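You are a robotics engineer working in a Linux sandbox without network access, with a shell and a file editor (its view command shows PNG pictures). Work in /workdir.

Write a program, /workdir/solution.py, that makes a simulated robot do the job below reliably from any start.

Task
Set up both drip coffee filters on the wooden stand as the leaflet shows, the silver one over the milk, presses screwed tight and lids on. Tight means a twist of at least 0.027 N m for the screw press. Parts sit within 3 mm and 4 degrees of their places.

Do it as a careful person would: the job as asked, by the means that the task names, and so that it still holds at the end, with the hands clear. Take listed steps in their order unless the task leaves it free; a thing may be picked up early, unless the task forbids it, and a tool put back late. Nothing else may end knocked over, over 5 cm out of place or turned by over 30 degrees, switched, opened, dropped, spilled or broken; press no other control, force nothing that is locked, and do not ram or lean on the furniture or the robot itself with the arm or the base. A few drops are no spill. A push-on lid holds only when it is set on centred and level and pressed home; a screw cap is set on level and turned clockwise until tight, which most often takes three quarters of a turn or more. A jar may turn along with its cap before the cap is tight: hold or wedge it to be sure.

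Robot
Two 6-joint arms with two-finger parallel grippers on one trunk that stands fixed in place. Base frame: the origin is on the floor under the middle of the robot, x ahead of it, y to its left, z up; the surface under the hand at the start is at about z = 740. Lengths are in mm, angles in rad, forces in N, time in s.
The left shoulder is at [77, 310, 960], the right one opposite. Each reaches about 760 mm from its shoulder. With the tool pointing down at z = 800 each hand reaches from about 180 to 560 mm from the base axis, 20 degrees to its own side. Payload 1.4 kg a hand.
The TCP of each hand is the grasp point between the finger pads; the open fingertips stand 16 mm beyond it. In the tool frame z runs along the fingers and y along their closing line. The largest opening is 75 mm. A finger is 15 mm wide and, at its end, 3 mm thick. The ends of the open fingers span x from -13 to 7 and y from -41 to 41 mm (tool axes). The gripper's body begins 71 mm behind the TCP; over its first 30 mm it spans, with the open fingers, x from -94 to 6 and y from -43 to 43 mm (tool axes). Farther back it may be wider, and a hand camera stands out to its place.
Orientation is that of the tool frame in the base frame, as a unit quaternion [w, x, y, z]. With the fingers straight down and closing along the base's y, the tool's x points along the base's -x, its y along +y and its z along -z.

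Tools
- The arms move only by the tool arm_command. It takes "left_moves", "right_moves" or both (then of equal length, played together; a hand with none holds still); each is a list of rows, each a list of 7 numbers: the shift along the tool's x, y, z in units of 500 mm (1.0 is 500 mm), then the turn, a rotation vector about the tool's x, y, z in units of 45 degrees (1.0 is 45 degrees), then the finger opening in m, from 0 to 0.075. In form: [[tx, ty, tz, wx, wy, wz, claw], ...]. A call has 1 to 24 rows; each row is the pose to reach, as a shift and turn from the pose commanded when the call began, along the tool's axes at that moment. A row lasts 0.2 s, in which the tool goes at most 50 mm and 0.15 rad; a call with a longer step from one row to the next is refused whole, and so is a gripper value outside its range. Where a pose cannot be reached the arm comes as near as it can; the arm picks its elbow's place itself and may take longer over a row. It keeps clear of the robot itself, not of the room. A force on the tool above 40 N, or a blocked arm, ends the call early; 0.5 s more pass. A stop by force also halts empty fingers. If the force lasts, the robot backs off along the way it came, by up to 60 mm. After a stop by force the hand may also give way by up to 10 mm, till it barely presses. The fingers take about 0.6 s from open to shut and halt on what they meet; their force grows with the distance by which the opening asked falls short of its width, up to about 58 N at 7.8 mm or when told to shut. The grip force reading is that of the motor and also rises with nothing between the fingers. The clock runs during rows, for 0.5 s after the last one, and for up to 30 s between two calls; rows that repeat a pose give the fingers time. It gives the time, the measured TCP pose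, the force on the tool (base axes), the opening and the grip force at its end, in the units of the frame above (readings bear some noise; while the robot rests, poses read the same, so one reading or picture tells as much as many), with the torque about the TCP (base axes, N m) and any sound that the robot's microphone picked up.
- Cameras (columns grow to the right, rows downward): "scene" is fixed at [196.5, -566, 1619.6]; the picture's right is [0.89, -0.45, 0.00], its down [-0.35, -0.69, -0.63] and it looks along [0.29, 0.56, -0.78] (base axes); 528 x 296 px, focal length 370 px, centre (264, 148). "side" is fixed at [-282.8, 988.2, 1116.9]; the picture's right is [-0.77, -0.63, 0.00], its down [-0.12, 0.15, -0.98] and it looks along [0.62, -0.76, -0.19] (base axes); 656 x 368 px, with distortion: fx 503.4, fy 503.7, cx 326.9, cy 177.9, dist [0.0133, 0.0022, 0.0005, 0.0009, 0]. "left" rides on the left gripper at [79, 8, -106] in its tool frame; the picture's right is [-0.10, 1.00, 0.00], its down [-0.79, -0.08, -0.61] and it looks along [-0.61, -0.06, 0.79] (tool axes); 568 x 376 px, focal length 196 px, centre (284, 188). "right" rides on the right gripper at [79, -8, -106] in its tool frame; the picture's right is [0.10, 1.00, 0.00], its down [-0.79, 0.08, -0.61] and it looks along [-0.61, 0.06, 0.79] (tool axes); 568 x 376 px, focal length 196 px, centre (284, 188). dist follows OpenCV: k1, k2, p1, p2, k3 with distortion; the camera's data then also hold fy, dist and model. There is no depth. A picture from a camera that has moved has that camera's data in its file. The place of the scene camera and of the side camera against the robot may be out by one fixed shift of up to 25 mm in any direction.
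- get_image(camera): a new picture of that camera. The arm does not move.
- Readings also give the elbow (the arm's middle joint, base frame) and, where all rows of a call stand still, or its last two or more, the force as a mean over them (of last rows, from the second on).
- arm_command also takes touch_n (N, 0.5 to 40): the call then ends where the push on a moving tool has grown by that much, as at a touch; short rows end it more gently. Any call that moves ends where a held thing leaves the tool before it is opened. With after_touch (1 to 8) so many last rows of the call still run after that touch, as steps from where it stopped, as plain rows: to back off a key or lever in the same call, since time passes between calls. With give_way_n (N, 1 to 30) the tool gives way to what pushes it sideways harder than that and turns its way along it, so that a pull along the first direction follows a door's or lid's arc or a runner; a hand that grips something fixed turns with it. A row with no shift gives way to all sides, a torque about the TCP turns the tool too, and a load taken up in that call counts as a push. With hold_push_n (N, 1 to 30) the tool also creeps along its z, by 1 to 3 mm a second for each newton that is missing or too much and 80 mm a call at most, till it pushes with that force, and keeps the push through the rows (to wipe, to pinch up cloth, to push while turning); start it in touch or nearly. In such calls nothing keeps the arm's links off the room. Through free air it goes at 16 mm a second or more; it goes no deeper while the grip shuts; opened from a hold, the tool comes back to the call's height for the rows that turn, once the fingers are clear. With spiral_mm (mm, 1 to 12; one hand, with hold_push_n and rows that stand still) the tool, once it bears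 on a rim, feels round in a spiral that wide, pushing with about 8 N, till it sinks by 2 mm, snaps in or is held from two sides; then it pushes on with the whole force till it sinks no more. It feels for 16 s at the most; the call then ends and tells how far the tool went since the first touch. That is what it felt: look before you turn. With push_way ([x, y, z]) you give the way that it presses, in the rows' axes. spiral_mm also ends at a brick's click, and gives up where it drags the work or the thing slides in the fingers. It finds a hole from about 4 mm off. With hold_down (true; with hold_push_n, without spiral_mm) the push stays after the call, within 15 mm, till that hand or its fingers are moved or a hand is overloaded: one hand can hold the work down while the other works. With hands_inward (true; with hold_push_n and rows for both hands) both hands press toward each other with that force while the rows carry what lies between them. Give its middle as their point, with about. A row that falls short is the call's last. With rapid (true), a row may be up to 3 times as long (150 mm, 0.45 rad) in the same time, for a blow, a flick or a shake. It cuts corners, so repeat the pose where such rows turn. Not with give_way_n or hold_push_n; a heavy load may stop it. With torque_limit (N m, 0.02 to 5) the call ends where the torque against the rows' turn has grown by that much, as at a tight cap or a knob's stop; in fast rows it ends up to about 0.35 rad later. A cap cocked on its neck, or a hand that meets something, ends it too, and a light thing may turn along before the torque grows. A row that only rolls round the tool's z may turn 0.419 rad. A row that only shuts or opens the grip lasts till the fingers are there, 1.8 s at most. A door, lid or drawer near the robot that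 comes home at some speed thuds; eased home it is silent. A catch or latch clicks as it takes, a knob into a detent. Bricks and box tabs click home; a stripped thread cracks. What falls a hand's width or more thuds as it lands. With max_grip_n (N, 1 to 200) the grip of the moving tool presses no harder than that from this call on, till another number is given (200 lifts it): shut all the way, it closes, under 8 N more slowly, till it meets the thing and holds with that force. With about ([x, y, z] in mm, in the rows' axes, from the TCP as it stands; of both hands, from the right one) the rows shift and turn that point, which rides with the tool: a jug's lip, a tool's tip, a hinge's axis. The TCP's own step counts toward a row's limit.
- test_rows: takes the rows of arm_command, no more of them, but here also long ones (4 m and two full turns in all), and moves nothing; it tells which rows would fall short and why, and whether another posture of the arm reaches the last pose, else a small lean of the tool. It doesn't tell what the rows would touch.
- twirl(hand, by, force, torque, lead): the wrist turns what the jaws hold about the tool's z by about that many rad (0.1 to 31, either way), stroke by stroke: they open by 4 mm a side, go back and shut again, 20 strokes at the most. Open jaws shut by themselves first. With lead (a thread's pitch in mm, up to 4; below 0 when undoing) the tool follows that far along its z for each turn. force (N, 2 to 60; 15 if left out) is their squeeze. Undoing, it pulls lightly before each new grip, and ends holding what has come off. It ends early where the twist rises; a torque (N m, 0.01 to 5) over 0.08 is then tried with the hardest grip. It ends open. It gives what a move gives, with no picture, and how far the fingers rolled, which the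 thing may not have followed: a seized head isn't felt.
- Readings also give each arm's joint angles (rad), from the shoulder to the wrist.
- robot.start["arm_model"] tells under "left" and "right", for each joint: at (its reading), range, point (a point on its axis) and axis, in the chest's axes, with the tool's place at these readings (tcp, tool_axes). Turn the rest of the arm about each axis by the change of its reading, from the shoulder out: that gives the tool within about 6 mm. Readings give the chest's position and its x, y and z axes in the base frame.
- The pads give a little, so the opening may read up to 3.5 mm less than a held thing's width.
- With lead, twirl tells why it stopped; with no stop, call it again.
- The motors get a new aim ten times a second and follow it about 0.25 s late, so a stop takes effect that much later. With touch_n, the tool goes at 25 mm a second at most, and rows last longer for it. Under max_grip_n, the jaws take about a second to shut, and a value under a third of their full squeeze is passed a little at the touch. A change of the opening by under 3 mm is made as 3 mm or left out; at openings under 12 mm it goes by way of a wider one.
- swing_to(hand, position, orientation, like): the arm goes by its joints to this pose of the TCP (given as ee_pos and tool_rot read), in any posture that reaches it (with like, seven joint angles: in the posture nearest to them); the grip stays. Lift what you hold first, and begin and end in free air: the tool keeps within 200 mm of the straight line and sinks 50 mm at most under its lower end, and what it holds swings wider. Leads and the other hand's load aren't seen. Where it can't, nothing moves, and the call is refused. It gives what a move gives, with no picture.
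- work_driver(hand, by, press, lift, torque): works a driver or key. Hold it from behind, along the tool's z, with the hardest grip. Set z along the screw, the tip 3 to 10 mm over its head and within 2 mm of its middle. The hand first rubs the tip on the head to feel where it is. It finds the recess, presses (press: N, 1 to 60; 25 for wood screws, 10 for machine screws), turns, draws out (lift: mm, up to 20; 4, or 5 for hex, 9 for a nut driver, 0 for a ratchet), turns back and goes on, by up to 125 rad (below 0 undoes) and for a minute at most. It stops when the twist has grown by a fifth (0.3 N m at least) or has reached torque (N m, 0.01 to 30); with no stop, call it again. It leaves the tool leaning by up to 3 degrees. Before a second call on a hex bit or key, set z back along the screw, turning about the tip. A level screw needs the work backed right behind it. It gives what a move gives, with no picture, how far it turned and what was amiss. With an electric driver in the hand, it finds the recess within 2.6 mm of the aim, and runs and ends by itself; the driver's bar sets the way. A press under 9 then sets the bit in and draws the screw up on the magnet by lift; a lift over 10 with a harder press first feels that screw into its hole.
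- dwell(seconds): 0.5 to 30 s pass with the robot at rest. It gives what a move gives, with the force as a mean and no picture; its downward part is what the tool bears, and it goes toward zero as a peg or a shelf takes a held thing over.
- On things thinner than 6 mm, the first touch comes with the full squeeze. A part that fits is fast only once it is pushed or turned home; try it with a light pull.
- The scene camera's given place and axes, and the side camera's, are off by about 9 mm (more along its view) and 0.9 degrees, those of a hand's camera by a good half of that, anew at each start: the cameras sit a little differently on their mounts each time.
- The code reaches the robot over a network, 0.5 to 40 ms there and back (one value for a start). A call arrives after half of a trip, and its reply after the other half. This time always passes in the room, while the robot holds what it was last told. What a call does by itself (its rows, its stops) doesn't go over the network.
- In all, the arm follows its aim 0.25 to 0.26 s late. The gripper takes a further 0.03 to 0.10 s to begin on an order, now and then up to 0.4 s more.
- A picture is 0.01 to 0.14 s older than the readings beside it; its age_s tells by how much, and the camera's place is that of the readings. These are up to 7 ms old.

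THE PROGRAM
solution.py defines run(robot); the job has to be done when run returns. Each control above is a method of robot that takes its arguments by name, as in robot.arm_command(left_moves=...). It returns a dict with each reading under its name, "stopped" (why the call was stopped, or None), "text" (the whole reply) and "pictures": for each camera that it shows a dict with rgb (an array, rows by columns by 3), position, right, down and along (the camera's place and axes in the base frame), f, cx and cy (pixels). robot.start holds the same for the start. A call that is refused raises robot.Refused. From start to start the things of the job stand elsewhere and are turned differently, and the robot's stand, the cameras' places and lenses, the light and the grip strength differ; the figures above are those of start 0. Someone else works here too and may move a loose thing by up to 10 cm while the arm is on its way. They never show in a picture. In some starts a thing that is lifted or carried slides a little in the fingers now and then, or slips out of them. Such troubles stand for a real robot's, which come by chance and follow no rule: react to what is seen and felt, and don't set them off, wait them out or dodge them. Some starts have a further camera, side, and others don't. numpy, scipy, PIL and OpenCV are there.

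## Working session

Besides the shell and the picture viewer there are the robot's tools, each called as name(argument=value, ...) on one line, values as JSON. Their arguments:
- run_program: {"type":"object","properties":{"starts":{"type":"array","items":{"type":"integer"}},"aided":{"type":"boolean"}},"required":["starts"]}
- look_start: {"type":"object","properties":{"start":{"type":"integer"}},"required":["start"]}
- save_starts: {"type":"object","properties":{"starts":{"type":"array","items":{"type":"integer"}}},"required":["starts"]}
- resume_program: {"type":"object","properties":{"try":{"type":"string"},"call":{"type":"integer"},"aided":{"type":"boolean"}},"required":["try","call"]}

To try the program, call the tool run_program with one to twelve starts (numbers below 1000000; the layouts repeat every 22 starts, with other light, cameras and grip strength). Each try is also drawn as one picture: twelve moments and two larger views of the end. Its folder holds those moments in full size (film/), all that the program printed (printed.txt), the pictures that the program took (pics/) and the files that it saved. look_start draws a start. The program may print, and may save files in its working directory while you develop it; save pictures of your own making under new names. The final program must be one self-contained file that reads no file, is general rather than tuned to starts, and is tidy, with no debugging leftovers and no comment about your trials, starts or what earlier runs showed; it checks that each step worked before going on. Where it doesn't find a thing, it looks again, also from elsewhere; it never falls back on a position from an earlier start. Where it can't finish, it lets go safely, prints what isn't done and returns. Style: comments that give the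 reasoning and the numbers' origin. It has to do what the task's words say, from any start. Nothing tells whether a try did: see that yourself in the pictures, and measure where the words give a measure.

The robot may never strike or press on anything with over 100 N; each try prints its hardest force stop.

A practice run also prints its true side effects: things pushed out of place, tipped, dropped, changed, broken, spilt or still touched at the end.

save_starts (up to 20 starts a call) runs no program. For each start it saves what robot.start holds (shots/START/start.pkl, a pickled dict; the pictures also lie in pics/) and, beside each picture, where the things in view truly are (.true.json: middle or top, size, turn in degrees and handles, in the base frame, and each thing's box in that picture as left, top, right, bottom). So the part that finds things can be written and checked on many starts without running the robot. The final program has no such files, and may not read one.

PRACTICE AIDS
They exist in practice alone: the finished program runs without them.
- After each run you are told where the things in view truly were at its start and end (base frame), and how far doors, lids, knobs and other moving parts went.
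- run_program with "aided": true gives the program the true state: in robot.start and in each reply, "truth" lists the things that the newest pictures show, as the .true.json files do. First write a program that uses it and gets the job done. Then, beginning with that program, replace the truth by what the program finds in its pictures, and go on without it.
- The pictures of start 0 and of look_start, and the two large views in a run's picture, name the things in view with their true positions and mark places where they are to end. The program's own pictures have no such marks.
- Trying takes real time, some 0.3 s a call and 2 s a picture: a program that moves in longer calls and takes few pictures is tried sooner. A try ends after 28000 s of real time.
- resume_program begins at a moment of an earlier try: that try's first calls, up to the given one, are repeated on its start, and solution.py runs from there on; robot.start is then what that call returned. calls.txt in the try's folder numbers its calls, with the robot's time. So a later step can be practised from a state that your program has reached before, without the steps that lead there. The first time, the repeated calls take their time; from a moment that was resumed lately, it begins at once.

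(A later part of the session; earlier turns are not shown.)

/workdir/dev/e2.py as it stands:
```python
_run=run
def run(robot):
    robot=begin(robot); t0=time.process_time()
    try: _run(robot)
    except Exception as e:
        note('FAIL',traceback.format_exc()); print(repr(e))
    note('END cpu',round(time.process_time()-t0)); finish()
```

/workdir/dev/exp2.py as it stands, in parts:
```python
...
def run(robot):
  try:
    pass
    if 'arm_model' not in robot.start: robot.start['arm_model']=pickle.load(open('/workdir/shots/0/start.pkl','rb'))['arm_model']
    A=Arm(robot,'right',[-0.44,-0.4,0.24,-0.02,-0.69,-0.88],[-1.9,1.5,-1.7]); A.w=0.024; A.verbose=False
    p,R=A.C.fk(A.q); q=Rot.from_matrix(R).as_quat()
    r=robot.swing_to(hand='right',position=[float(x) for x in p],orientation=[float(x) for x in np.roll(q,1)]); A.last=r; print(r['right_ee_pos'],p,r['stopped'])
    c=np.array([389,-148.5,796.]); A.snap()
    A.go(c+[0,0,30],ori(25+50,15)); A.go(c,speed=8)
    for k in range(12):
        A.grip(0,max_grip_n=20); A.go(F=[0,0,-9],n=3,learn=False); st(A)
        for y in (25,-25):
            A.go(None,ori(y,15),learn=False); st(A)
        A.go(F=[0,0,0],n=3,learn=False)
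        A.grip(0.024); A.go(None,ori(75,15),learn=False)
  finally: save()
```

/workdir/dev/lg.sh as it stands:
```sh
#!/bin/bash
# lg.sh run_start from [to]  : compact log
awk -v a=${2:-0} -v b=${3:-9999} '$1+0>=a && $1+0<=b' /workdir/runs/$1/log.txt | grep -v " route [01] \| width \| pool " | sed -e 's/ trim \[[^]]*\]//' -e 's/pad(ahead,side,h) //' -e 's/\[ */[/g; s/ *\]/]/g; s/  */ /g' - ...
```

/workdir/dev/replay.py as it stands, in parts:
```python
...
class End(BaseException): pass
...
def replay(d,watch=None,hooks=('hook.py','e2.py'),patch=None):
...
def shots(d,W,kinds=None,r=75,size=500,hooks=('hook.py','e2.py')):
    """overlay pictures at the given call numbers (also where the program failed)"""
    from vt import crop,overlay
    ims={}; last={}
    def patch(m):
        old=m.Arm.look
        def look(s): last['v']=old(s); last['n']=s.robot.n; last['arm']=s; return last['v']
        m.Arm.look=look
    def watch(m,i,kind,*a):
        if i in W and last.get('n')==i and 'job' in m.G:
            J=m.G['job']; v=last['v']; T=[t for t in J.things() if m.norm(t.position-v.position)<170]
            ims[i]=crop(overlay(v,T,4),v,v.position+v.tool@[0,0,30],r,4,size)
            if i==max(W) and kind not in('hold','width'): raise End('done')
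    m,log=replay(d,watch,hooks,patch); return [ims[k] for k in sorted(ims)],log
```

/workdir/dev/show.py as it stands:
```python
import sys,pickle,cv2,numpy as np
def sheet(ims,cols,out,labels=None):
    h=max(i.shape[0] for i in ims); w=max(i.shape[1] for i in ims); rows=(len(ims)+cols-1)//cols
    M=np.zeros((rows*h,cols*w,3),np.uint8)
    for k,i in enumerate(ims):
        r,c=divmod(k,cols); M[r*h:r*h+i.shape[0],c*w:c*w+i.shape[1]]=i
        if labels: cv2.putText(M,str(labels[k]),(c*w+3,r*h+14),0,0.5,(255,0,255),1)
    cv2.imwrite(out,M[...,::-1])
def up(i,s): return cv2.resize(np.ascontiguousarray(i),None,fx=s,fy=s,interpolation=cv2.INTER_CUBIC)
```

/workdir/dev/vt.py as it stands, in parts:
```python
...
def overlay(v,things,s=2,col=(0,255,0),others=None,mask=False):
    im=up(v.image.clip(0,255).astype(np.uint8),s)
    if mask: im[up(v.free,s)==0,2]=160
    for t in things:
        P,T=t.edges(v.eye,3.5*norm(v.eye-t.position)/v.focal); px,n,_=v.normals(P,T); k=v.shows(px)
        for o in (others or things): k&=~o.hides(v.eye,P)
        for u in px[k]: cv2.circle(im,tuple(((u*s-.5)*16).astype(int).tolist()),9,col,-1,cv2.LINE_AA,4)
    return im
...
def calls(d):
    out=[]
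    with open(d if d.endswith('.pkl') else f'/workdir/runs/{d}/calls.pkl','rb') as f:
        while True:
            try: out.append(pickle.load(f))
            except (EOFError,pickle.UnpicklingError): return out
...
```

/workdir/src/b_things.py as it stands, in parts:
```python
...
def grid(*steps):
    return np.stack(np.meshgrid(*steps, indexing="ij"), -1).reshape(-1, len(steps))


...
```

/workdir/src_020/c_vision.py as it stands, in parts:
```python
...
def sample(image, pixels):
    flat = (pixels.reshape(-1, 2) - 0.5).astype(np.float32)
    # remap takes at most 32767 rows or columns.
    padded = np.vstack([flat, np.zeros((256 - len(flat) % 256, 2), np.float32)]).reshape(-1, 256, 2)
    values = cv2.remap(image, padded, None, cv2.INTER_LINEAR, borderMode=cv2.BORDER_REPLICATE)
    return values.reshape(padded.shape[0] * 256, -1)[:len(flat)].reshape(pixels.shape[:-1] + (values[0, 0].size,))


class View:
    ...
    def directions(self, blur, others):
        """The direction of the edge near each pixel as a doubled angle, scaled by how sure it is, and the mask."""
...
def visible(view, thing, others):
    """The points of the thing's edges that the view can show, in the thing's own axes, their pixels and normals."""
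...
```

run_program(starts=[0,2,3,13], aided=true)

```text
start 0: the program ran to its end; ended at 1315 s after 824 calls; force stops 0; side effects: none; picture: runs/024_start0/film.png
truly, at the start (base frame, mm): wooden coffee stand middle [475.0, -27.0, 750.0], turned 171.0 degrees; glass of condensed milk middle [628.0, 272.0, 789.0], turned -165.0 degrees; silver filter saucer middle [542.0, -183.0, 756.0], turned 147.0 degrees; silver filter chamber middle [620.0, 400.0, 774.0], turned 61.0 degrees; silver filter lid middle [460.0, 390.0, 760.0], turned -117.0 degrees; empty coffee tumbler middle [649.0, -217.0, 789.0], turned -23.0 degrees; red filter saucer middle [490.0, 215.0, 756.0], turned -79.0 degrees; red filter chamber middle [571.0, -356.0, 774.0], turned 41.0 degrees; red filter lid middle [475.0, -347.0, 760.0], turned -55.0 degrees; screw press middle [666.0, 190.0, 764.0], turned -105.0 degrees; screw press middle [668.0, -314.0, 764.0], turned -29.0 degrees; coffee glass board middle [552.0, 293.0, 744.0], turned -79.0 degrees; blue washing trug middle [585.0, -567.0, 782.0], turned 180.0 degrees; yellow t-shirt middle [594.0, -570.0, 777.0], its own corners (two of the hem, then the upper outer ends) [[590.0, -491.0, 746.0], [598.0, -563.0, 746.0], [496.0, -619.0, 746.0], [671.0, -516.0, 746.0]], the middle of its top edge [571.0, -654.0, 750.0], 21% lying open; drip filter board middle [572.0, -312.0, 744.0], turned -90.0 degrees
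truly, at the end (base frame, mm): wooden coffee stand middle [475.0, -27.0, 750.0], turned 171.0 degrees; glass of condensed milk middle [417.0, -18.0, 792.0], turned 155.0 degrees; silver filter saucer middle [418.0, -19.0, 835.0], turned 173.0 degrees; silver filter chamber middle [419.0, -19.0, 861.0], turned 9.0 degrees; silver filter lid middle [460.0, 390.0, 760.0], turned -117.0 degrees; empty coffee tumbler middle [533.0, -37.0, 792.0], turned -2.0 degrees; red filter saucer middle [531.0, -37.0, 835.0], turned -93.0 degrees; red filter chamber middle [530.0, -37.0, 861.0], turned 70.0 degrees; red filter lid middle [475.0, -347.0, 760.0], turned -55.0 degrees; screw press middle [419.0, -19.0, 873.0], turned -138.0 degrees; screw press middle [530.0, -37.0, 868.0], turned -4.0 degrees; coffee glass board middle [552.0, 293.0, 744.0], turned -79.0 degrees; blue washing trug middle [585.0, -567.0, 782.0], turned 180.0 degrees; yellow t-shirt middle [594.0, -570.0, 777.0], its own corners (two of the hem, then the upper outer ends) [[590.0, -491.0, 746.0], [598.0, -563.0, 746.0], [496.0, -619.0, 746.0], [671.0, -516.0, 746.0]], the middle of its top edge [571.0, -654.0, 750.0], 21% lying open; drip filter board middle [572.0, -312.0, 744.0], turned -90.0 degrees
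Setback: the right arm has no way to [414. -18. 937.].
Setback: the right arm has no way to [415. -17. 937.].
Setback: the right arm has no way to [414. -17. 937.].
Setback: the right arm has no way to [414. -17. 937.].
Setback: the right arm has no way to [414. -17. 937.].
Setback: the right arm has no way to [414. -17. 937.].
Setback: the right arm has no way to [414. -17. 937.].
Setback: the right arm has no way to [414. -17. 937.].
Setback: the right arm has no way to [414. -17. 937.].
Not done: the silver filter's press isn't tight.
Not done: the red filter's lid isn't in its place.
Not done: the silver filter's lid isn't in its place.

start 2: the program ran to its end; ended at 2287 s after 1605 calls; force stops 0; side effects: none; picture: runs/024_start2/film.png
truly, at the start (base frame, mm): wooden coffee stand middle [549.0, -19.0, 750.0], turned -176.0 degrees; glass of condensed milk middle [647.0, 200.0, 789.0], turned -143.0 degrees; silver filter saucer middle [532.0, -172.0, 754.0], turned -101.0 degrees; silver filter chamber middle [642.0, 442.0, 771.0], turned 109.0 degrees; silver filter lid middle [520.0, 438.0, 759.0], turned 155.0 degrees; empty coffee tumbler middle [628.0, -211.0, 789.0], turned 164.0 degrees; red filter saucer middle [461.0, 299.0, 756.0], turned 58.0 degrees; red filter chamber middle [638.0, -407.0, 774.0], turned -180.0 degrees; red filter lid middle [501.0, -363.0, 760.0], turned 164.0 degrees; screw press middle [488.0, 199.0, 764.0], turned -9.0 degrees; screw press middle [572.0, -312.0, 764.0], turned -90.0 degrees; blue washing trug middle [585.0, -567.0, 782.0], turned 180.0 degrees; yellow t-shirt middle [594.0, -570.0, 777.0], its own corners (two of the hem, then the upper outer ends) [[590.0, -491.0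, 746.0], [598.0, -563.0, 746.0], [496.0, -619.0, 746.0], [671.0, -516.0, 746.0]], the middle of its top edge [571.0, -654.0, 750.0], 21% lying open; coffee glass board middle [579.0, 299.0, 744.0], turned -91.0 degrees; drip filter board middle [572.0, -312.0, 744.0], turned -90.0 degrees
truly, at the end (base frame, mm): wooden coffee stand middle [549.0, -19.0, 750.0], turned -176.0 degrees; glass of condensed milk middle [608.0, -15.0, 792.0], turned -167.0 degrees; silver filter saucer middle [607.0, -16.0, 835.0], turned -103.0 degrees; silver filter chamber middle [606.0, -17.0, 861.0], turned 59.0 degrees; silver filter lid middle [520.0, 438.0, 759.0], turned 155.0 degrees; empty coffee tumbler middle [489.0, -23.0, 792.0], turned -172.0 degrees; red filter saucer middle [491.0, -24.0, 835.0], turned 81.0 degrees; red filter chamber middle [491.0, -25.0, 861.0], turned -18.0 degrees; red filter lid middle [501.0, -363.0, 760.0], turned 164.0 degrees; screw press middle [606.0, -17.0, 868.0], turned -40.0 degrees; screw press middle [474.0, -33.0, 890.0], turned -19.0 degrees; blue washing trug middle [585.0, -567.0, 782.0], turned 180.0 degrees; yellow t-shirt middle [594.0, -570.0, 777.0], its own corners (two of the hem, then the upper outer ends) [[590.0, -491.0, 746.0], [598.0, -563.0, 746.0], [496.0, -619.0, 746.0], [671.0, -516.0, 746.0]], the middle of its top edge [571.0, -654.0, 750.0], 21% lying open; coffee glass board middle [579.0, 299.0, 744.0], turned -91.0 degrees; drip filter board middle [572.0, -312.0, 744.0], turned -90.0 degrees
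Setback: the knob of the silver filter's press isn't between the pads.
Setback: the knob of the red filter's press isn't between the pads.
Setback: the knob of the red filter's press isn't between the pads.
Setback: the red filter's press wasn't found.
Setback: the red filter's press wasn't found.
Setback: the red filter's press wasn't found.
Setback: the red filter's press wasn't found.
Setback: the red filter's press wasn't found.
Setback: the red filter's press wasn't found.
Not done: the red filter's press isn't in its place.
Not done: the silver filter's lid isn't in its place.
Not done: the red filter's lid isn't in its place.

start 3: the program ran to its end; ended at 1374 s after 916 calls; force stops 0; side effects: none; picture: runs/024_start3/film.png
truly, at the start (base frame, mm): wooden coffee stand middle [489.0, 55.0, 750.0], turned -167.0 degrees; glass of condensed milk middle [665.0, 300.0, 789.0], turned -163.0 degrees; silver filter saucer middle [522.0, -145.0, 756.0], turned -18.0 degrees; silver filter chamber middle [599.0, 476.0, 772.0], turned -127.0 degrees; silver filter lid middle [448.0, 462.0, 759.0], turned 69.0 degrees; empty coffee tumbler middle [710.0, -179.0, 787.0], turned -104.0 degrees; red filter saucer middle [453.0, 335.0, 756.0], turned 148.0 degrees; red filter chamber middle [666.0, -342.0, 774.0], turned 90.0 degrees; red filter lid middle [560.0, -257.0, 760.0], turned -118.0 degrees; screw press middle [655.0, 385.0, 764.0], turned -78.0 degrees; screw press middle [647.0, -261.0, 764.0], turned -100.0 degrees; yellow t-shirt middle [594.0, -520.0, 777.0], its own corners (two of the hem, then the upper outer ends) [[590.0, -441.0, 746.0], [598.0, -513.0, 746.0], [496.0, -569.0, 746.0], [671.0, -466.0, 746.0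]], the middle of its top edge [571.0, -604.0, 750.0], 21% lying open; blue washing trug middle [585.0, -517.0, 782.0], turned 180.0 degrees; drip filter board middle [572.0, -262.0, 744.0], turned -90.0 degrees; coffee glass board middle [561.0, 337.0, 744.0], turned -93.0 degrees
truly, at the end (base frame, mm): wooden coffee stand middle [489.0, 55.0, 750.0], turned -167.0 degrees; glass of condensed milk middle [548.0, 70.0, 792.0], turned 168.0 degrees; silver filter saucer middle [549.0, 70.0, 835.0], turned -1.0 degrees; silver filter chamber middle [549.0, 69.0, 861.0], turned 179.0 degrees; silver filter lid middle [448.0, 462.0, 759.0], turned 69.0 degrees; empty coffee tumbler middle [432.0, 40.0, 792.0], turned -63.0 degrees; red filter saucer middle [432.0, 39.0, 835.0], turned 108.0 degrees; red filter chamber middle [433.0, 39.0, 861.0], turned 175.0 degrees; red filter lid middle [560.0, -257.0, 760.0], turned -118.0 degrees; screw press middle [549.0, 69.0, 868.0], turned -122.0 degrees; screw press middle [433.0, 39.0, 873.0], turned -62.0 degrees; yellow t-shirt middle [594.0, -520.0, 777.0], its own corners (two of the hem, then the upper outer ends) [[590.0, -441.0, 746.0], [598.0, -513.0, 746.0], [496.0, -569.0, 746.0], [671.0, -466.0, 746.0]], the middle of its top edge [571.0, -604.0, 750.0], 21% lying open; blue washing trug middle [585.0, -517.0, 782.0], turned 180.0 degrees; drip filter board middle [572.0, -262.0, 744.0], turned -90.0 degrees; coffee glass board middle [561.0, 337.0, 744.0], turned -93.0 degrees
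Setback: the red filter's saucer isn't where it was.
Setback: the red filter's chamber doesn't sit right.
Setback: the fingers didn't come to the red filter's press.
Setback: the left arm has no way to [436.  37. 937.].
Setback: the left arm has no way to [435.  37. 937.].
Setback: the left arm has no way to [436.  37. 937.].
Setback: the left arm has no way to [436.  37. 937.].
Setback: the left arm has no way to [436.  37. 937.].
Setback: the left arm has no way to [436.  37. 937.].
Not done: the red filter's press isn't tight.
Not done: the silver filter's lid isn't in its place.
Not done: the red filter's lid isn't in its place.

start 13: the program ran to its end; ended at 1113 s after 657 calls; force stops 0; side effects: none; picture: runs/024_start13/film.png
truly, at the start (base frame, mm): wooden coffee stand middle [531.0, 34.0, 750.0], turned 59.0 degrees; glass of condensed milk middle [641.0, 297.0, 789.0], turned -82.0 degrees; silver filter saucer middle [480.0, -178.0, 756.0], turned -117.0 degrees; silver filter chamber middle [489.0, 378.0, 774.0], turned -60.0 degrees; silver filter lid middle [510.0, 482.0, 760.0], turned 130.0 degrees; empty coffee tumbler middle [650.0, -162.0, 789.0], turned 159.0 degrees; red filter saucer middle [486.0, 252.0, 756.0], turned 45.0 degrees; red filter chamber middle [664.0, -329.0, 774.0], turned 146.0 degrees; red filter lid middle [482.0, -334.0, 760.0], turned 10.0 degrees; screw press middle [601.0, 367.0, 764.0], turned -99.0 degrees; screw press middle [577.0, -302.0, 764.0], turned -44.0 degrees; coffee glass board middle [556.0, 360.0, 744.0], turned -82.0 degrees; blue washing trug middle [585.0, -517.0, 782.0], turned 180.0 degrees; yellow t-shirt middle [594.0, -520.0, 777.0], its own corners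 (two of the hem, then the upper outer ends) [[590.0, -441.0, 746.0], [598.0, -513.0, 746.0], [496.0, -569.0, 746.0], [671.0, -466.0, 746.0]], the middle of its top edge [571.0, -604.0, 750.0], 21% lying open; drip filter board middle [572.0, -262.0, 744.0], turned -90.0 degrees
truly, at the end (base frame, mm): wooden coffee stand middle [531.0, 34.0, 750.0], turned 59.0 degrees; glass of condensed milk middle [562.0, 86.0, 792.0], turned -106.0 degrees; silver filter saucer middle [564.0, 86.0, 835.0], turned -99.0 degrees; silver filter chamber middle [565.0, 86.0, 861.0], turned -110.0 degrees; silver filter lid middle [566.0, 86.0, 894.0], turned 85.0 degrees; empty coffee tumbler middle [499.0, -17.0, 792.0], turned 178.0 degrees; red filter saucer middle [501.0, -16.0, 835.0], turned 20.0 degrees; red filter chamber middle [500.0, -17.0, 861.0], turned -173.0 degrees; red filter lid middle [500.0, -17.0, 894.0], turned 48.0 degrees; screw press middle [565.0, 86.0, 868.0], turned -145.0 degrees; screw press middle [500.0, -17.0, 868.0], turned -15.0 degrees; coffee glass board middle [556.0, 360.0, 744.0], turned -82.0 degrees; blue washing trug middle [585.0, -517.0, 782.0], turned 180.0 degrees; yellow t-shirt middle [594.0, -520.0, 777.0], its own corners (two of the hem, then the upper outer ends) [[590.0, -441.0, 746.0], [598.0, -513.0, 746.0], [496.0, -569.0, 746.0], [671.0, -466.0, 746.0]], the middle of its top edge [571.0, -604.0, 750.0], 21% lying open; drip filter board middle [572.0, -262.0, 744.0], turned -90.0 degrees
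Both filters are set up.
```

```bash
cd /workdir
head -12 /tmp/load.txt; for s in 0 2 3 13; do grep -h "SETBACK\|END\| screw " runs/024_start$s/log.txt | cut -c1-110 | head -8; echo; done; dev/lg.sh 024_start13 555 | cut -c1-125
```

```text
18:49:40 0.50 513 4.7 64468 python3.13 4.3 64448 python3.13 4.2 64440 python3.13 3.8 69392 python3.13
18:50:10 0.30 647 2.1 105164 python3.13 2.0 105140 python3.13 2.0 105148 python3.13 1.9 102648 python3.13
18:50:40 1.65 1056 13.8 207648 python3.13 12.7 205964 python3.13 11.7 212452 python3.13 10.8 211812 python3.13
18:51:11 2.05 983 18.4 187312 python3.13 18.2 191296 python3.13 18.0 161448 python3.13 18.0 209704 python3.13
18:51:41 1.32 978 16.2 161516 python3.13 15.0 192784 python3.13 14.9 187352 python3.13 14.1 209744 python3.13
18:52:11 0.80 979 13.2 161532 python3.13 12.3 192784 python3.13 12.3 187384 python3.13 12.2 209796 python3.13
18:52:41 0.54 985 11.8 161572 python3.13 10.9 192788 python3.13 10.9 187424 python3.13 10.8 209836 python3.13
18:53:11 0.32 986 10.8 161588 python3.13 10.0 192788 python3.13 9.9 187440 python3.13 9.9 209852 python3.13
18:53:41 0.20 985 9.9 161620 python3.13 9.2 192788 python3.13 9.1 187456 python3.13 8.9 209860 python3.13
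18:54:11 0.12 985 9.2 161636 python3.13 8.6 192788 python3.13 8.5 187488 python3.13 8.2 209872 python3.13
18:54:41 0.07 984 8.7 161640 python3.13 8.1 192788 python3.13 8.0 187492 python3.13 7.8 209884 python3.13
18:55:11 0.04 982 8.1 161668 python3.13 7.6 192788 python3.13 7.5 187504 python3.13 7.4 209908 python3.13
205 299s screw 100.0 29.320613052357274 30 right
447 740s screw 150 38.5488052730461 5 right
448 744s SETBACK the right arm has no way to [414. -18. 937.]
494 808s screw 150 38.55250241928417 5 right
495 815s SETBACK the right arm has no way to [415. -17. 937.]
541 880s screw 150 38.57861960416247 5 right
542 886s SETBACK the right arm has no way to [414. -17. 937.]
588 951s screw 150 38.6307993435687 5 right

244 315s screw 55.0 30.101661095035553 40 right
370 492s SETBACK the knob of the silver filter's press isn't between the pads
424 570s screw 60.0 27.55767639648903 40 right
709 972s screw 140.0 32.99825883190513 25 right
718 982s SETBACK the knob of the red filter's press isn't between the pads
770 1057s screw 150.0 32.80505839540581 25 right
779 1070s SETBACK the knob of the red filter's press isn't between the pads
920 1276s SETBACK the red filter's press wasn't found

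217 304s SETBACK the red filter's saucer isn't where it was
291 415s SETBACK the red filter's chamber doesn't sit right
383 534s screw 110.0 -25.517456782062062 35 left
597 897s SETBACK the fingers didn't come to the red filter's press
675 1010s screw 150 -34.948795306834896 5 left
676 1014s SETBACK the left arm has no way to [436.  37. 937.]
722 1077s screw 150 -34.99714769905273 5 left
722 1077s SETBACK the left arm has no way to [435.  37. 937.]

206 299s screw 110.0 -23.318293075664464 35 left
432 703s screw 130.0 33.09858914579458 25 right
657 1113s END cpu 34

556 949s press a0.62/0.67 sunk 2.0 true 4 rel 282.0 ch -176.0 [497.0, -18.0, 861.0] 0
556 949s knob miss [0.7 -1.4 1.6]
560 961s stroke False Tz 0.0 F [-2. -1.5 8.4] w 13.3
565 969s press a0.68/0.68 sunk 2.0 true 4 rel 157.0 ch -176.0 [497.0, -18.0, 861.0] 0
565 969s knob miss [1.3 -0.9 0.1]
569 978s stroke False Tz 0.01 F [-0.3 0.6 9.3] w 13.6
574 986s press a0.69/0.69 sunk 2.6 true 4 rel 28.0 ch -177.0 [498.0, -18.0, 861.0] 0
574 986s knob miss [-0.7 -0.1 -0.1]
578 994s stroke False Tz 0.04 F [-1.1 -1. 7.6] w 13.6
583 1002s press a0.69/0.68 sunk 2.9 true 4 rel 256.0 ch -177.0 [497.0, -18.0, 861.0] 0
583 1002s knob miss [0.6 0. 0.3]
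587 1011s stroke True Tz 0.01 F [2.2 1.1 2.7] w 13.6
592 1018s press a0.72/0.80 sunk 4.1 true 4 rel 158.0 ch -173.0 [497.0, -19.0, 861.0] 0
592 1018s knob miss [-2.5 3.8 -2.2]
596 1023s stroke True Tz 0.01 F [-1.4 -2. -0.6] w 13.6
602 1031s press a0.83/0.73 sunk 4.1 true 4 rel 158.0 ch -174.0 [497.0, -19.0, 861.0] 0
602 1031s plan silver lid [(0.5, 0.7, 'left', 35), (0.1, 6.4, 'left', 30), (0.5, 0.7, 'left', 35)]
602 1031s route 3 5
603 1037s route -39 1
605 1040s sight a0.89 [-0.7 2.9 1.8] t0/0
607 1042s sight a0.84 [-1.1 2.9 2.2] t1/0
609 1043s sight a0.82 [-1.2 3. 2.5] t1/0
609 1043s grasp miss [-0.5 0.3 1.5]
613 1048s hold a0.68 [-0.4 -0.1 22.9] tilt 34.8 0.2 [-0.6 3.7 4.5] t1/1
613 1048s route 3 5
616 1056s hold a0.80 [0.6 0.2 22.4] tilt 35.1 0.2 [-0.4 0.1 3.] t0/1
616 1056s seat rel [2.7 -1.7 29.3] true [2.6 -1. 28.] t0.9/1 a 0.62 0.82 0.67 0.79 F [1.5 -0.6 -0.2]
618 1057s hold a0.76 [1.3 0.1 22.2] tilt 34.9 0.7 [-0.8 0.4 3.] t0/1
618 1057s seat rel [2.3 -0.5 7.4] true [2.2 -0.1 5.] t0.5/1 a 0.61 0.91 0.69 0.74 F [0.7 0.3 0.8]
620 1058s hold a0.79 [1.4 0.2 22.2] tilt 34.3 0.4 [-0.1 -0.3 3.4] t0/2
620 1058s seat rel [1.4 -0.5 6.4] true [0. 0. 4.] t0.0/2 a 0.64 0.92 0.71 0.76 F [0.3 0.5 0.4]
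622 1060s hold a0.65 [1.4 0.2 22.2] tilt 34.4 0.3 [-0.9 -0.5 2.9] t0/1
622 1060s seat rel [5.5 0.7 -0.7] true [1.3 -0.5 -1.] t0.4/1 a 0.34 0.85 0.68 0.55 F [0.9 -0.2 3.9]
626 1065s seated rel [2.6 -0.6 2.] true [0.9 0.4 -1.] t1.6/0 a 0.64 0.76 0.71 0.69 0.70 F [-0.3 0.6 -0.5]
626 1065s plan red lid [(0.1, 0.2, 'right', 30), (0.1, 0.2, 'right', 30), (0.1, 0.2, 'right', 30)]
626 1065s route -27 1
627 1069s route -18 1
629 1072s sight a0.87 [0. -2.2 1.3] t0/0
631 1074s sight a0.85 [0.2 -2.3 1.4] t0/0
633 1076s sight a0.77 [0.1 -2.3 1.6] t0/0
633 1076s grasp miss [0.6 -1.3 0.5]
637 1081s hold a0.84 [0.7 0.1 22.] tilt 29.9 -0.3 [0.5 -2.3 3.4] t0/1
637 1081s route 9 10
640 1088s hold a0.84 [1.1 -0.5 21.6] tilt 29.5 -0.4 [-0.6 0.9 3.] t0/1
640 1088s seat rel [5.4 1.9 25.7] true [3.3 1.4 24.] t0.4/1 a 0.77 0.88 0.82 0.69 F [2.3 0.9 0.1]
642 1089s hold a0.84 [0.8 -0.6 21.9] tilt 29.2 -0.5 [-0.4 0.3 2.7] t0/1
642 1089s seat rel [1.6 0.6 6.3] true [-0.8 0.5 5.] t0.4/1 a 0.74 0.71 0.81 0.80 F [0.6 0.5 0.1]
644 1091s hold a0.84 [0.8 -0.5 21.9] tilt 29.2 -0.7 [-0.6 0. 1.9] t1/2
644 1091s seat rel [1.5 -0.2 5.1] true [-1.4 -0.3 3.] t1.1/2 a 0.74 0.71 0.83 0.83 F [-0.5 0.1 -0.5]
646 1092s hold a0.86 [0.5 -0.5 21.9] tilt 29.8 -0.7 [-0.4 0.8 1.8] t1/0
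646 1092s seat rel [3.2 -0. 0.7] true [-0.5 -0.8 -1.] t1.3/0 a 0.70 0.69 0.82 0.80 F [-1. 0.5 2.]
650 1097s seated rel [2.6 -0.1 1.4] true [0. 0. -1.] t0.9/0 a 0.74 0.89 0.84 0.82 0.88 F [0.2 -0.7 -0.6]
650 1097s route -31 1
651 1101s route -40 1
653 1105s seated rel [2.5 -0.6 1.6] true [0.9 0.4 -1.] t2.8/0 a 0.38 0.83 0.70 0.59 0.68 F [-1.3 0.5 -0.5]
653 1105s route -36 1
655 1107s seated rel [3. 0.6 0.3] true [0. 0. -1.] t2.1/0 a 0.83 0.90 0.70 0.52 0.76 F [-1. 0.7 -0.1]
656 1109s route -88 1
657 1113s END cpu 34
```

View /workdir/runs/024_start13/film.png

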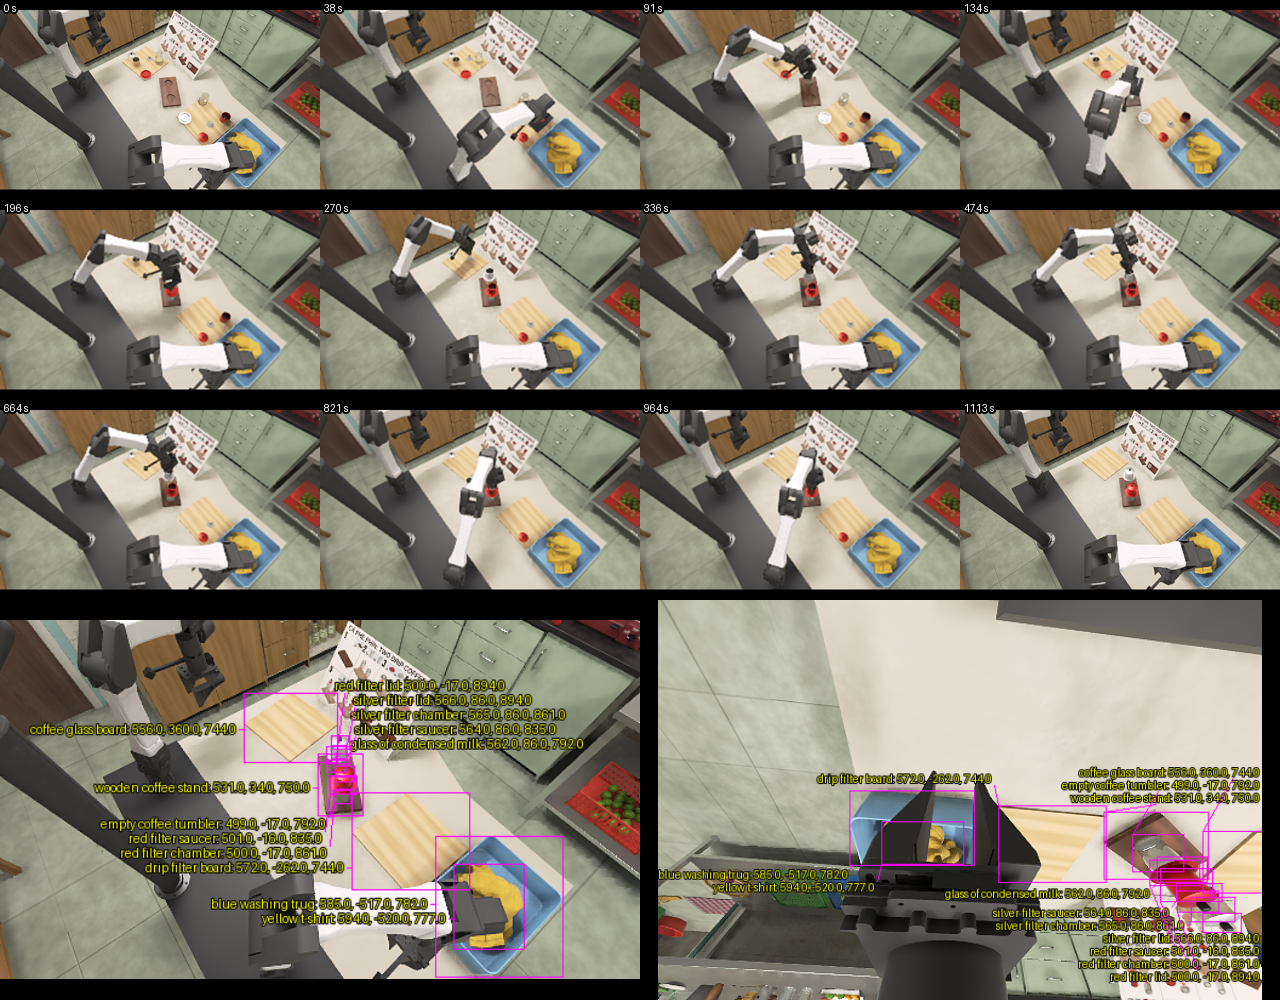

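```bash
cd /workdir && ls -l --time-style=+%T runs/024_start*/log.txt | awk '{print $6,$7}'; W=105 dev/lg.sh 024_start2 335 372; echo; W=115 dev/lg.sh 024_start2 690 800
```

```text
19:11:30 runs/024_start0/log.txt
19:11:49 runs/024_start13/log.txt
19:28:04 runs/024_start2/log.txt
19:12:02 runs/024_start3/log.txt
336 445s stroke False Tz 0.0 F [-1.3 -0.1 8.3] w 13.7
341 451s press a0.72/0.91 sunk 0.9 true 0 rel 75.0 ch 71.0 [606.0, -15.0, 861.0] 0
341 451s knob miss [0.6 -0.1 0.5]
345 458s stroke False Tz 0.04 F [-1.6 -1.1 9.9] w 13.5
350 464s press a0.80/0.89 sunk 1.0 true 0 rel 20.0 ch 71.0 [605.0, -15.0, 861.0] 0
350 464s knob miss [0. -0.3 -0.8]
354 471s stroke False Tz 0.0 F [-0.4 0.8 11.2] w 13.3
359 476s press a0.78/0.89 sunk 1.1 true 0 rel 336.0 ch 71.0 [605.0, -16.0, 861.0] 0
359 476s knob miss [-0.8 2.4 -3.7]
363 485s stroke False Tz 0.01 F [-0.6 -0.4 11.4] w 13.4
368 490s press a0.72/0.90 sunk 1.3 true 2 rel 279.0 ch 71.0 [605.0, -15.0, 861.0] 0
368 490s knob miss [1.1 -0.7 2.1]
370 492s SETBACK the knob of the silver press isn't between the pads

691 955s hold a0.82 [-0.3 0.3 30.] tilt 29.2 -0.3 [0.2 -3.4 1.3] t0/1
691 955s seat rel [2.8 3.4 36.8] true [2.1 3.4 37.] t1.2/1 a 0.72 0.85 0.78 0.79 F [-0.4 0.9 0.2]
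693 956s hold a0.83 [-0. -0.1 30.] tilt 29.9 -0.2 [0. -2.8 1.4] t0/1
693 956s seat rel [1.1 3. 37.9] true [0.8 3.1 38.] t0.9/1 a 0.74 0.84 0.81 0.81 F [-0.3 -0.8 0.]
696 959s hold a0.83 [0.1 0.2 29.9] tilt 30.2 -0.3 [-0.2 -3.4 2.2] t0/1
696 959s seat rel [3.3 2.9 37.8] true [3. 2.8 38.] t0.8/1 a 0.71 0.84 0.80 0.82 F [-0.6 -0.2 -1.4]
698 960s hold a0.82 [0.3 -0. 29.6] tilt 30.2 -0.2 [-0.2 -3.6 1.9] t0/0
698 960s seat rel [0.5 0.9 37.5] true [1.1 1.7 37.] t0.3/0 a 0.73 0.85 0.80 0.84 F [-0.2 0.7 -0.4]
700 962s hold a0.82 [0.4 0.2 29.7] tilt 30.3 -0.1 [-0.1 -3.3 1.6] t0/0
700 962s seat rel [0.2 1.1 37.3] true [0.5 0.9 37.] t0.4/0 a 0.72 0.86 0.79 0.84 F [-0.2 -0.1 -0.6]
702 963s hold a0.82 [0.4 0.2 29.7] tilt 30.3 -0.1 [-0.3 -3.6 1.2] t0/0
702 963s seat rel [0.5 1.3 36.9] true [1. 1.7 37.] t0.4/0 a 0.73 0.87 0.80 0.84 F [-1. -0.9 -0.8]
704 965s hold a0.82 [0.3 0.1 29.7] tilt 30.2 -0.0 [1.8 -3.1 0.5] t1/5
704 965s seat rel [10.6 3.9 22.5] true [5.2 2.7 28.] t1.7/5 a 0.26 0.81 0.47 0.61 F [0.7 1.5 4.1]
709 972s seated rel [0.1 1.3 -0.2] true [4.1 17.6 5.] t2.0/52 a 0.69 0.00 0.67 0.54 0.53 F [0.9 -0.1 -0.6]
709 972s screw 140.0 32.99825883190513 25 right
709 972s route -6 1
711 973s press a0.24/0.74 sunk -0.1 true -16 rel 6.0 ch -81.0 [491.0, -24.0, 861.0] 0
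713 975s press a0.27/0.72 sunk -0.0 true -16 rel 6.0 ch -81.0 [491.0, -24.0, 861.0] 0
716 980s press a0.13/0.61 sunk 0.1 true -16 rel 9.0 ch -51.0 [489.0, -24.0, 861.0] 0
716 980s knob miss [2.3 -3.2 3.1]
718 982s SETBACK the knob of the red press isn't between the pads
721 986s route -2 1
764 1048s stand 0.69
764 1048s route -24 1
766 1053s seated rel [-1.5 -0.5 1.1] true [-1.4 -0.4 -0.] t0.3/0 a 0.58 0.77 0.72 0.92 F [-1.7 -0.3 -0.2]
766 1053s route -16 1
768 1055s seated rel [0.1 0.1 0.7] true [-18.4 8.5 1.] t1.4/60 a 0.56 0.75 0.78 0.78 0.27 F [-0.1 -0.8 -0.8]
768 1055s askew rel [13.3 -5.8 15.2] true [-18.4 8.5 1.] t14.1/60 a 0.44 F [-0.1 -0.8 -0.8]
768 1055s route -37 1
770 1057s seated rel [-0.3 1.5 0.2] true [-11.7 16.5 1.] t4.5/60 a 0.58 0.87 0.73 0.78 0.43 F [-0.7 0.2 -0.1]
770 1057s surveyed [1.3 0.5 0.] t0/0 [-0.9 -1. -0.] t0/0 [-0.1 0.2 0.5] t0/0 [-0.9 -1.1 0.5] t0/0 [-0.2 -0. 0.] t0/
770 1057s screw 150.0 32.80505839540581 25 right
770 1057s route -9 1
772 1061s press a0.25/0.67 sunk 0.3 true -18 rel 341.0 ch -14.0 [492.0, -23.0, 861.0] 0
774 1063s press a0.30/0.64 sunk 0.2 true -18 rel 341.0 ch -14.0 [492.0, -23.0, 861.0] 0
777 1068s press a0.38/0.71 sunk -0.6 true -16 rel 347.0 ch -5.0 [489.0, -27.0, 862.0] 1
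777 1068s knob miss [6.2 0.1 -1.2]
779 1070s SETBACK the knob of the red press isn't between the pads
782 1074s route 3 5
```

```bash
cd /workdir && W=125 dev/lg.sh 024_start3 195 218; echo; W=125 dev/lg.sh 024_start3 275 300; echo;  W=110 dev/lg.sh 024_start3 575 598
```

```text
197 283s hold a0.62 [2.2 -0.1 37.2] tilt 45.7 0.2 [-3.9 -5.7 10.7] t3/0
197 283s route 10 10
200 290s hold a0.59 [5.7 -0.1 34.7] tilt 43.0 0.1 [-2. -0. 6.7] t1/3
200 290s seat rel [1. -2.9 33.9] true [2.3 -3.4 27.] t1.5/3 a 0.61 0.68 0.79 F [-0.5 -0.1 0.8]
202 292s hold a0.58 [5.5 0.2 35.8] tilt 44.6 -0.1 [-2. 0.2 7.1] t0/1
202 292s seat rel [0.5 -1.6 12.1] true [0.8 -2.1 7.] t0.3/1 a 0.69 0.62 0.75 F [1.1 0.2 -0.1]
204 293s hold a0.65 [5.7 0.2 35.7] tilt 44.6 -0.3 [-1.7 0.2 7.8] t1/1
204 293s seat rel [0.6 -0.7 12.7] true [0.7 -0.7 6.] t1.3/1 a 0.68 0.70 0.73 F [-0.4 0. 0.1]
206 295s hold a0.62 [5.9 0.3 35.] tilt 43.7 -0.5 [-1. 0.4 7.9] t2/1
206 295s seat rel [1. 0.1 12.9] true [0. 0. 6.] t2.2/1 a 0.67 0.63 0.73 F [-0.6 0.8 -0.1]
208 296s hold a0.61 [5.8 0.3 34.6] tilt 42.8 -0.6 [-1.3 0.1 9.] t2/1
208 296s seat rel [0.4 -0. 13.1] true [0. 0. 6.] t2.6/1 a 0.68 0.66 0.70 F [0.5 1. 0.1]
210 298s hold a0.63 [6.2 0.4 34.2] tilt 42.4 -0.8 [-0.6 -0.7 7.3] t4/1
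210 298s seat rel [2.5 -0.3 6.7] true [1.4 0.1 -0.] t4.4/1 a 0.45 0.64 0.72 F [-1.7 -0.2 2.6]
213 301s hold a0.57 [5.9 0.2 34.1] tilt 41.5 -0.9 [-0.6 0.3 7.9] t0/5
213 301s seat rel [1.1 -1.2 13.1] true [1.5 -1.3 4.] t0.5/5 a 0.71 0.63 0.75 F [-0.9 -1. -0.4]
215 302s hold a0.54 [6.2 0.3 34.4] tilt 42.0 -1.2 [-1.8 -0.3 8.4] t0/5
215 302s seat rel [-0.2 0.2 13.7] true [1.4 0.1 4.] t0.7/5 a 0.73 0.64 0.74 F [0.2 0.2 -0.3]
217 304s hold a0.65 [7.4 0.5 34.2] tilt 41.6 -1.1 [-1.3 0.4 6.8] t0/4
217 304s SETBACK the red saucer isn't where it was
218 306s spot 1.8 (325.0, 0.0, 740.0)

275 396s sight a0.74 [-1.7 0.9 2.1] t0/0
277 398s sight a0.73 [-1.5 0.8 2.1] t0/0
277 398s grasp miss [-1.1 0.1 -0.1]
281 402s hold a0.79 [-0.8 0. 33.9] tilt 30.0 -0.0 [-0.4 1. 2.1] t0/1
283 406s hold a0.87 [-1.1 -0.9 33.9] tilt 29.9 -0.1 [1. 1. 1.5] t0/1
283 406s seat rel [-2.1 -0.5 34.5] true [-1.6 -1.1 33.] t0.6/1 a 0.56 0.82 0.69 F [0.2 0.6 0.]
285 408s hold a0.84 [-1.3 -0.9 34.3] tilt 30.4 -0.1 [0.2 0.6 1.8] t0/1
285 408s seat rel [-0.9 0.1 12.9] true [0. 0. 12.] t0.2/1 a 0.57 0.85 0.67 F [0. -0.4 0.5]
287 410s hold a0.80 [-1.1 -0.9 34.2] tilt 30.5 -0.1 [-0.3 1.2 1.6] t0/1
287 410s seat rel [-0.5 0. 1.4] true [0. 0. -0.] t0.2/1 a 0.54 0.81 0.68 F [-1.2 0.4 3.]
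291 415s seated rel [0.2 0.3 2.8] true [0. 0. -0.] t1.0/0 a 0.58 0.84 0.66 0.75 F [0.5 0.4 -0.6]
291 415s SETBACK the red chamber doesn't sit right
292 417s route -67 1

580 875s press a0.79/0.78 sunk 4.4 true 4 rel 59.0 ch 179.0 [549.0, 69.0, 861.0] 0
580 875s plan red press [(0.8, 1.2, 'right', 40), (0.8, 1.2, 'right', 40), (inf, 0.2, 'left', 30)]
580 875s route 2 5
581 880s route -29 1
583 883s sight a0.93 [-2.8 -3.9 0.9] t0/0
585 885s sight a0.87 [-3. -4. 1.3] t0/0
587 887s sight a0.85 [-3.3 -4.2 1.8] t0/0
587 887s grasp miss [3.6 0.6 2.7]
590 890s sight a0.90 [-3.6 -4.4 2.] t0/0
590 890s grasp miss [2.1 0.7 2.4]
593 892s sight a0.88 [-3.7 -4.5 2.3] t0/0
593 892s grasp miss [2.2 0.3 2.6]
596 895s sight a0.89 [-3.7 -4.6 2.4] t0/0
596 895s grasp miss [1.8 -0.2 3.1]
597 897s SETBACK the fingers didn't come to the red press
598 898s route -21 1
```

```bash
cd /workdir/dev && python - <<'E'
from replay import *
import vt
from show import *
C=vt.calls('024_start2')
for i in range(366,372): n,k,r=C[i]; print(i,n,r.get('right_grip_width'),r.get('right_gripper_force'),r.get('time_s'),r.get('stopped'))
a,log=shots('024_start3',[191,193,197,200,210,217],size=400)
b,log=shots('024_start2',[702,704,709],size=400)
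sheet(a+b,3,'/workdir/pics/a.png',[191,193,197,200,210,217,702,704,709])
E
W=125 ./lg.sh 024_start3 185 197
```

```text
366 arm_command 23.4 0.0 487.4 None
367 arm_command 23.4 0.0 490.2 None
368 get_image None None None None
369 arm_command 23.4 0.1 491.0 None
370 arm_command 0.0 0.4 492.5 None
371 arm_command 0.0 0.0 493.2 None
Setback: the red filter's saucer isn't where it was.
done
Setback: the knob of the silver filter's press isn't between the pads.
done
186 273s sight a0.87 [-3.6 -4.7 1.2] t1/0
188 275s sight a0.87 [-3.6 -5.2 1.8] t0/0
190 276s sight a0.85 [-3.7 -5.5 2.1] t0/0
190 276s grasp miss [5.3 -0.6 5.7]
193 279s sight a0.84 [-3.8 -5.7 2.3] t0/0
193 279s grasp miss [2.1 -0.3 3.1]
197 283s hold a0.62 [2.2 -0.1 37.2] tilt 45.7 0.2 [-3.9 -5.7 10.7] t3/0
197 283s route 10 10
```

View /workdir/pics/a.png

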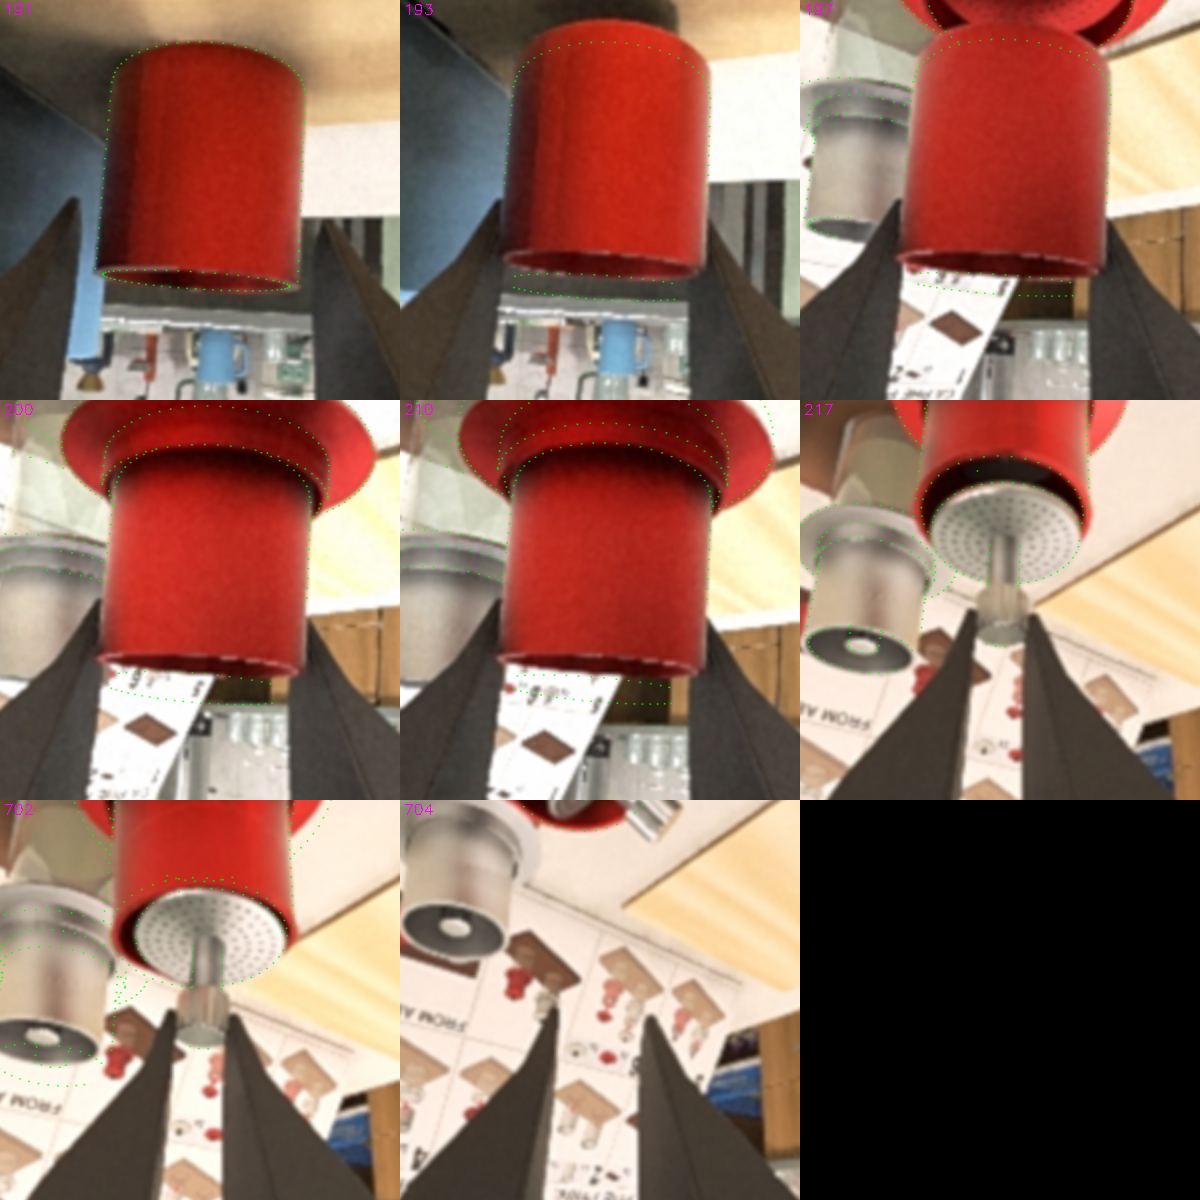

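```bash
cd /workdir/dev && python - <<'E'
from replay import *
import vt,cv2,numpy as np
from show import *
ims=[]
def patch(m):
    old=m.register
    def reg(view,things,others,owners,span=14):
        n=m.G['r'].n
        if n in (702,704):
            outlines=[m.visible(view,t,[*things,*others]) for t in things]
            px,nm=(np.vstack([f[k] for f in outlines]) for k in (1,2)); sh=m.grid(*[np.arange(-span,span+1.)]*2)
            seen=m.sample(view.directions(1.0,()),px+sh[:,None]); sc=seen[...,0]@(nm[:,1]**2-nm[:,0]**2)-2*seen[...,1]@nm.prod(1)
            print(n,[len(o[0]) for o in outlines],sh[sc.argmax()],sc.max().round(),sc[len(sc)//2].round(),view.error.value*1e3, view.q*1e3)
            if span==14:
                im=vt.overlay(view,things,2,others=things+others+view.others); ims.append(im[:480,280:880])
                S=cv2.resize((sc.reshape(29,29).T.clip(0)/sc.max()*255).astype(np.uint8),(145,145),interpolation=0); ims[-1][-145:,:145]=S[...,None]
        if n>704: raise End('x')
        old(view,things,others,owners,span)
    m.register=reg
replay('024_start2',patch=patch)
sheet(ims,2,'/workdir/pics/a.png')
C=vt.calls('024_start2')
for i in (701,703): print(C[i][2]['right_ee_pos'],C[i][2]['right_joint angles'],len(C[i][1]['right_moves']))
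print([C[i][2]['pictures']['right']['age_s'] for i in (702,704)])
E
```

```text
Setback: the knob of the silver filter's press isn't between the pads.
702 [67, 12, 104, 64] [0. 0.] 170.0 170.0 [ 1.   6.3 -2.9 -5.2 -3.1 -0.6] [ 582.7  603.  1242.   734.4 1564.    12.1]
702 [64] [0. 0.] 47.0 47.0 [ 1.   3.8 -0.3 -6.  -2.9 -0.4] [ 582.7  603.  1242.   734.4 1564.    12.1]
704 [45, 9, 114, 85] [ 1. 14.] 100.0 74.0 [ 1.1  5.9 -0.7 -5.8 -2.9 -0.2] [ 581.7  603.5 1295.2  622.8 1547.5   22.5]
704 [85] [1. 0.] 37.0 36.0 [-2.5 27.2 -1.2 -4.1 -2.2 10.1] [ 581.7  603.5 1295.2  622.8 1547.5   22.5]
x
[486.9, -15.9, 942.2] [0.585, 0.602, 0.0, 1.243, 0.733, 1.566, 0.014] 3
[495.5, -6.5, 934.6] [0.585, 0.602, 0.0, 1.295, 0.621, 1.548, 0.024] 8
[0.045, 0.039]
```

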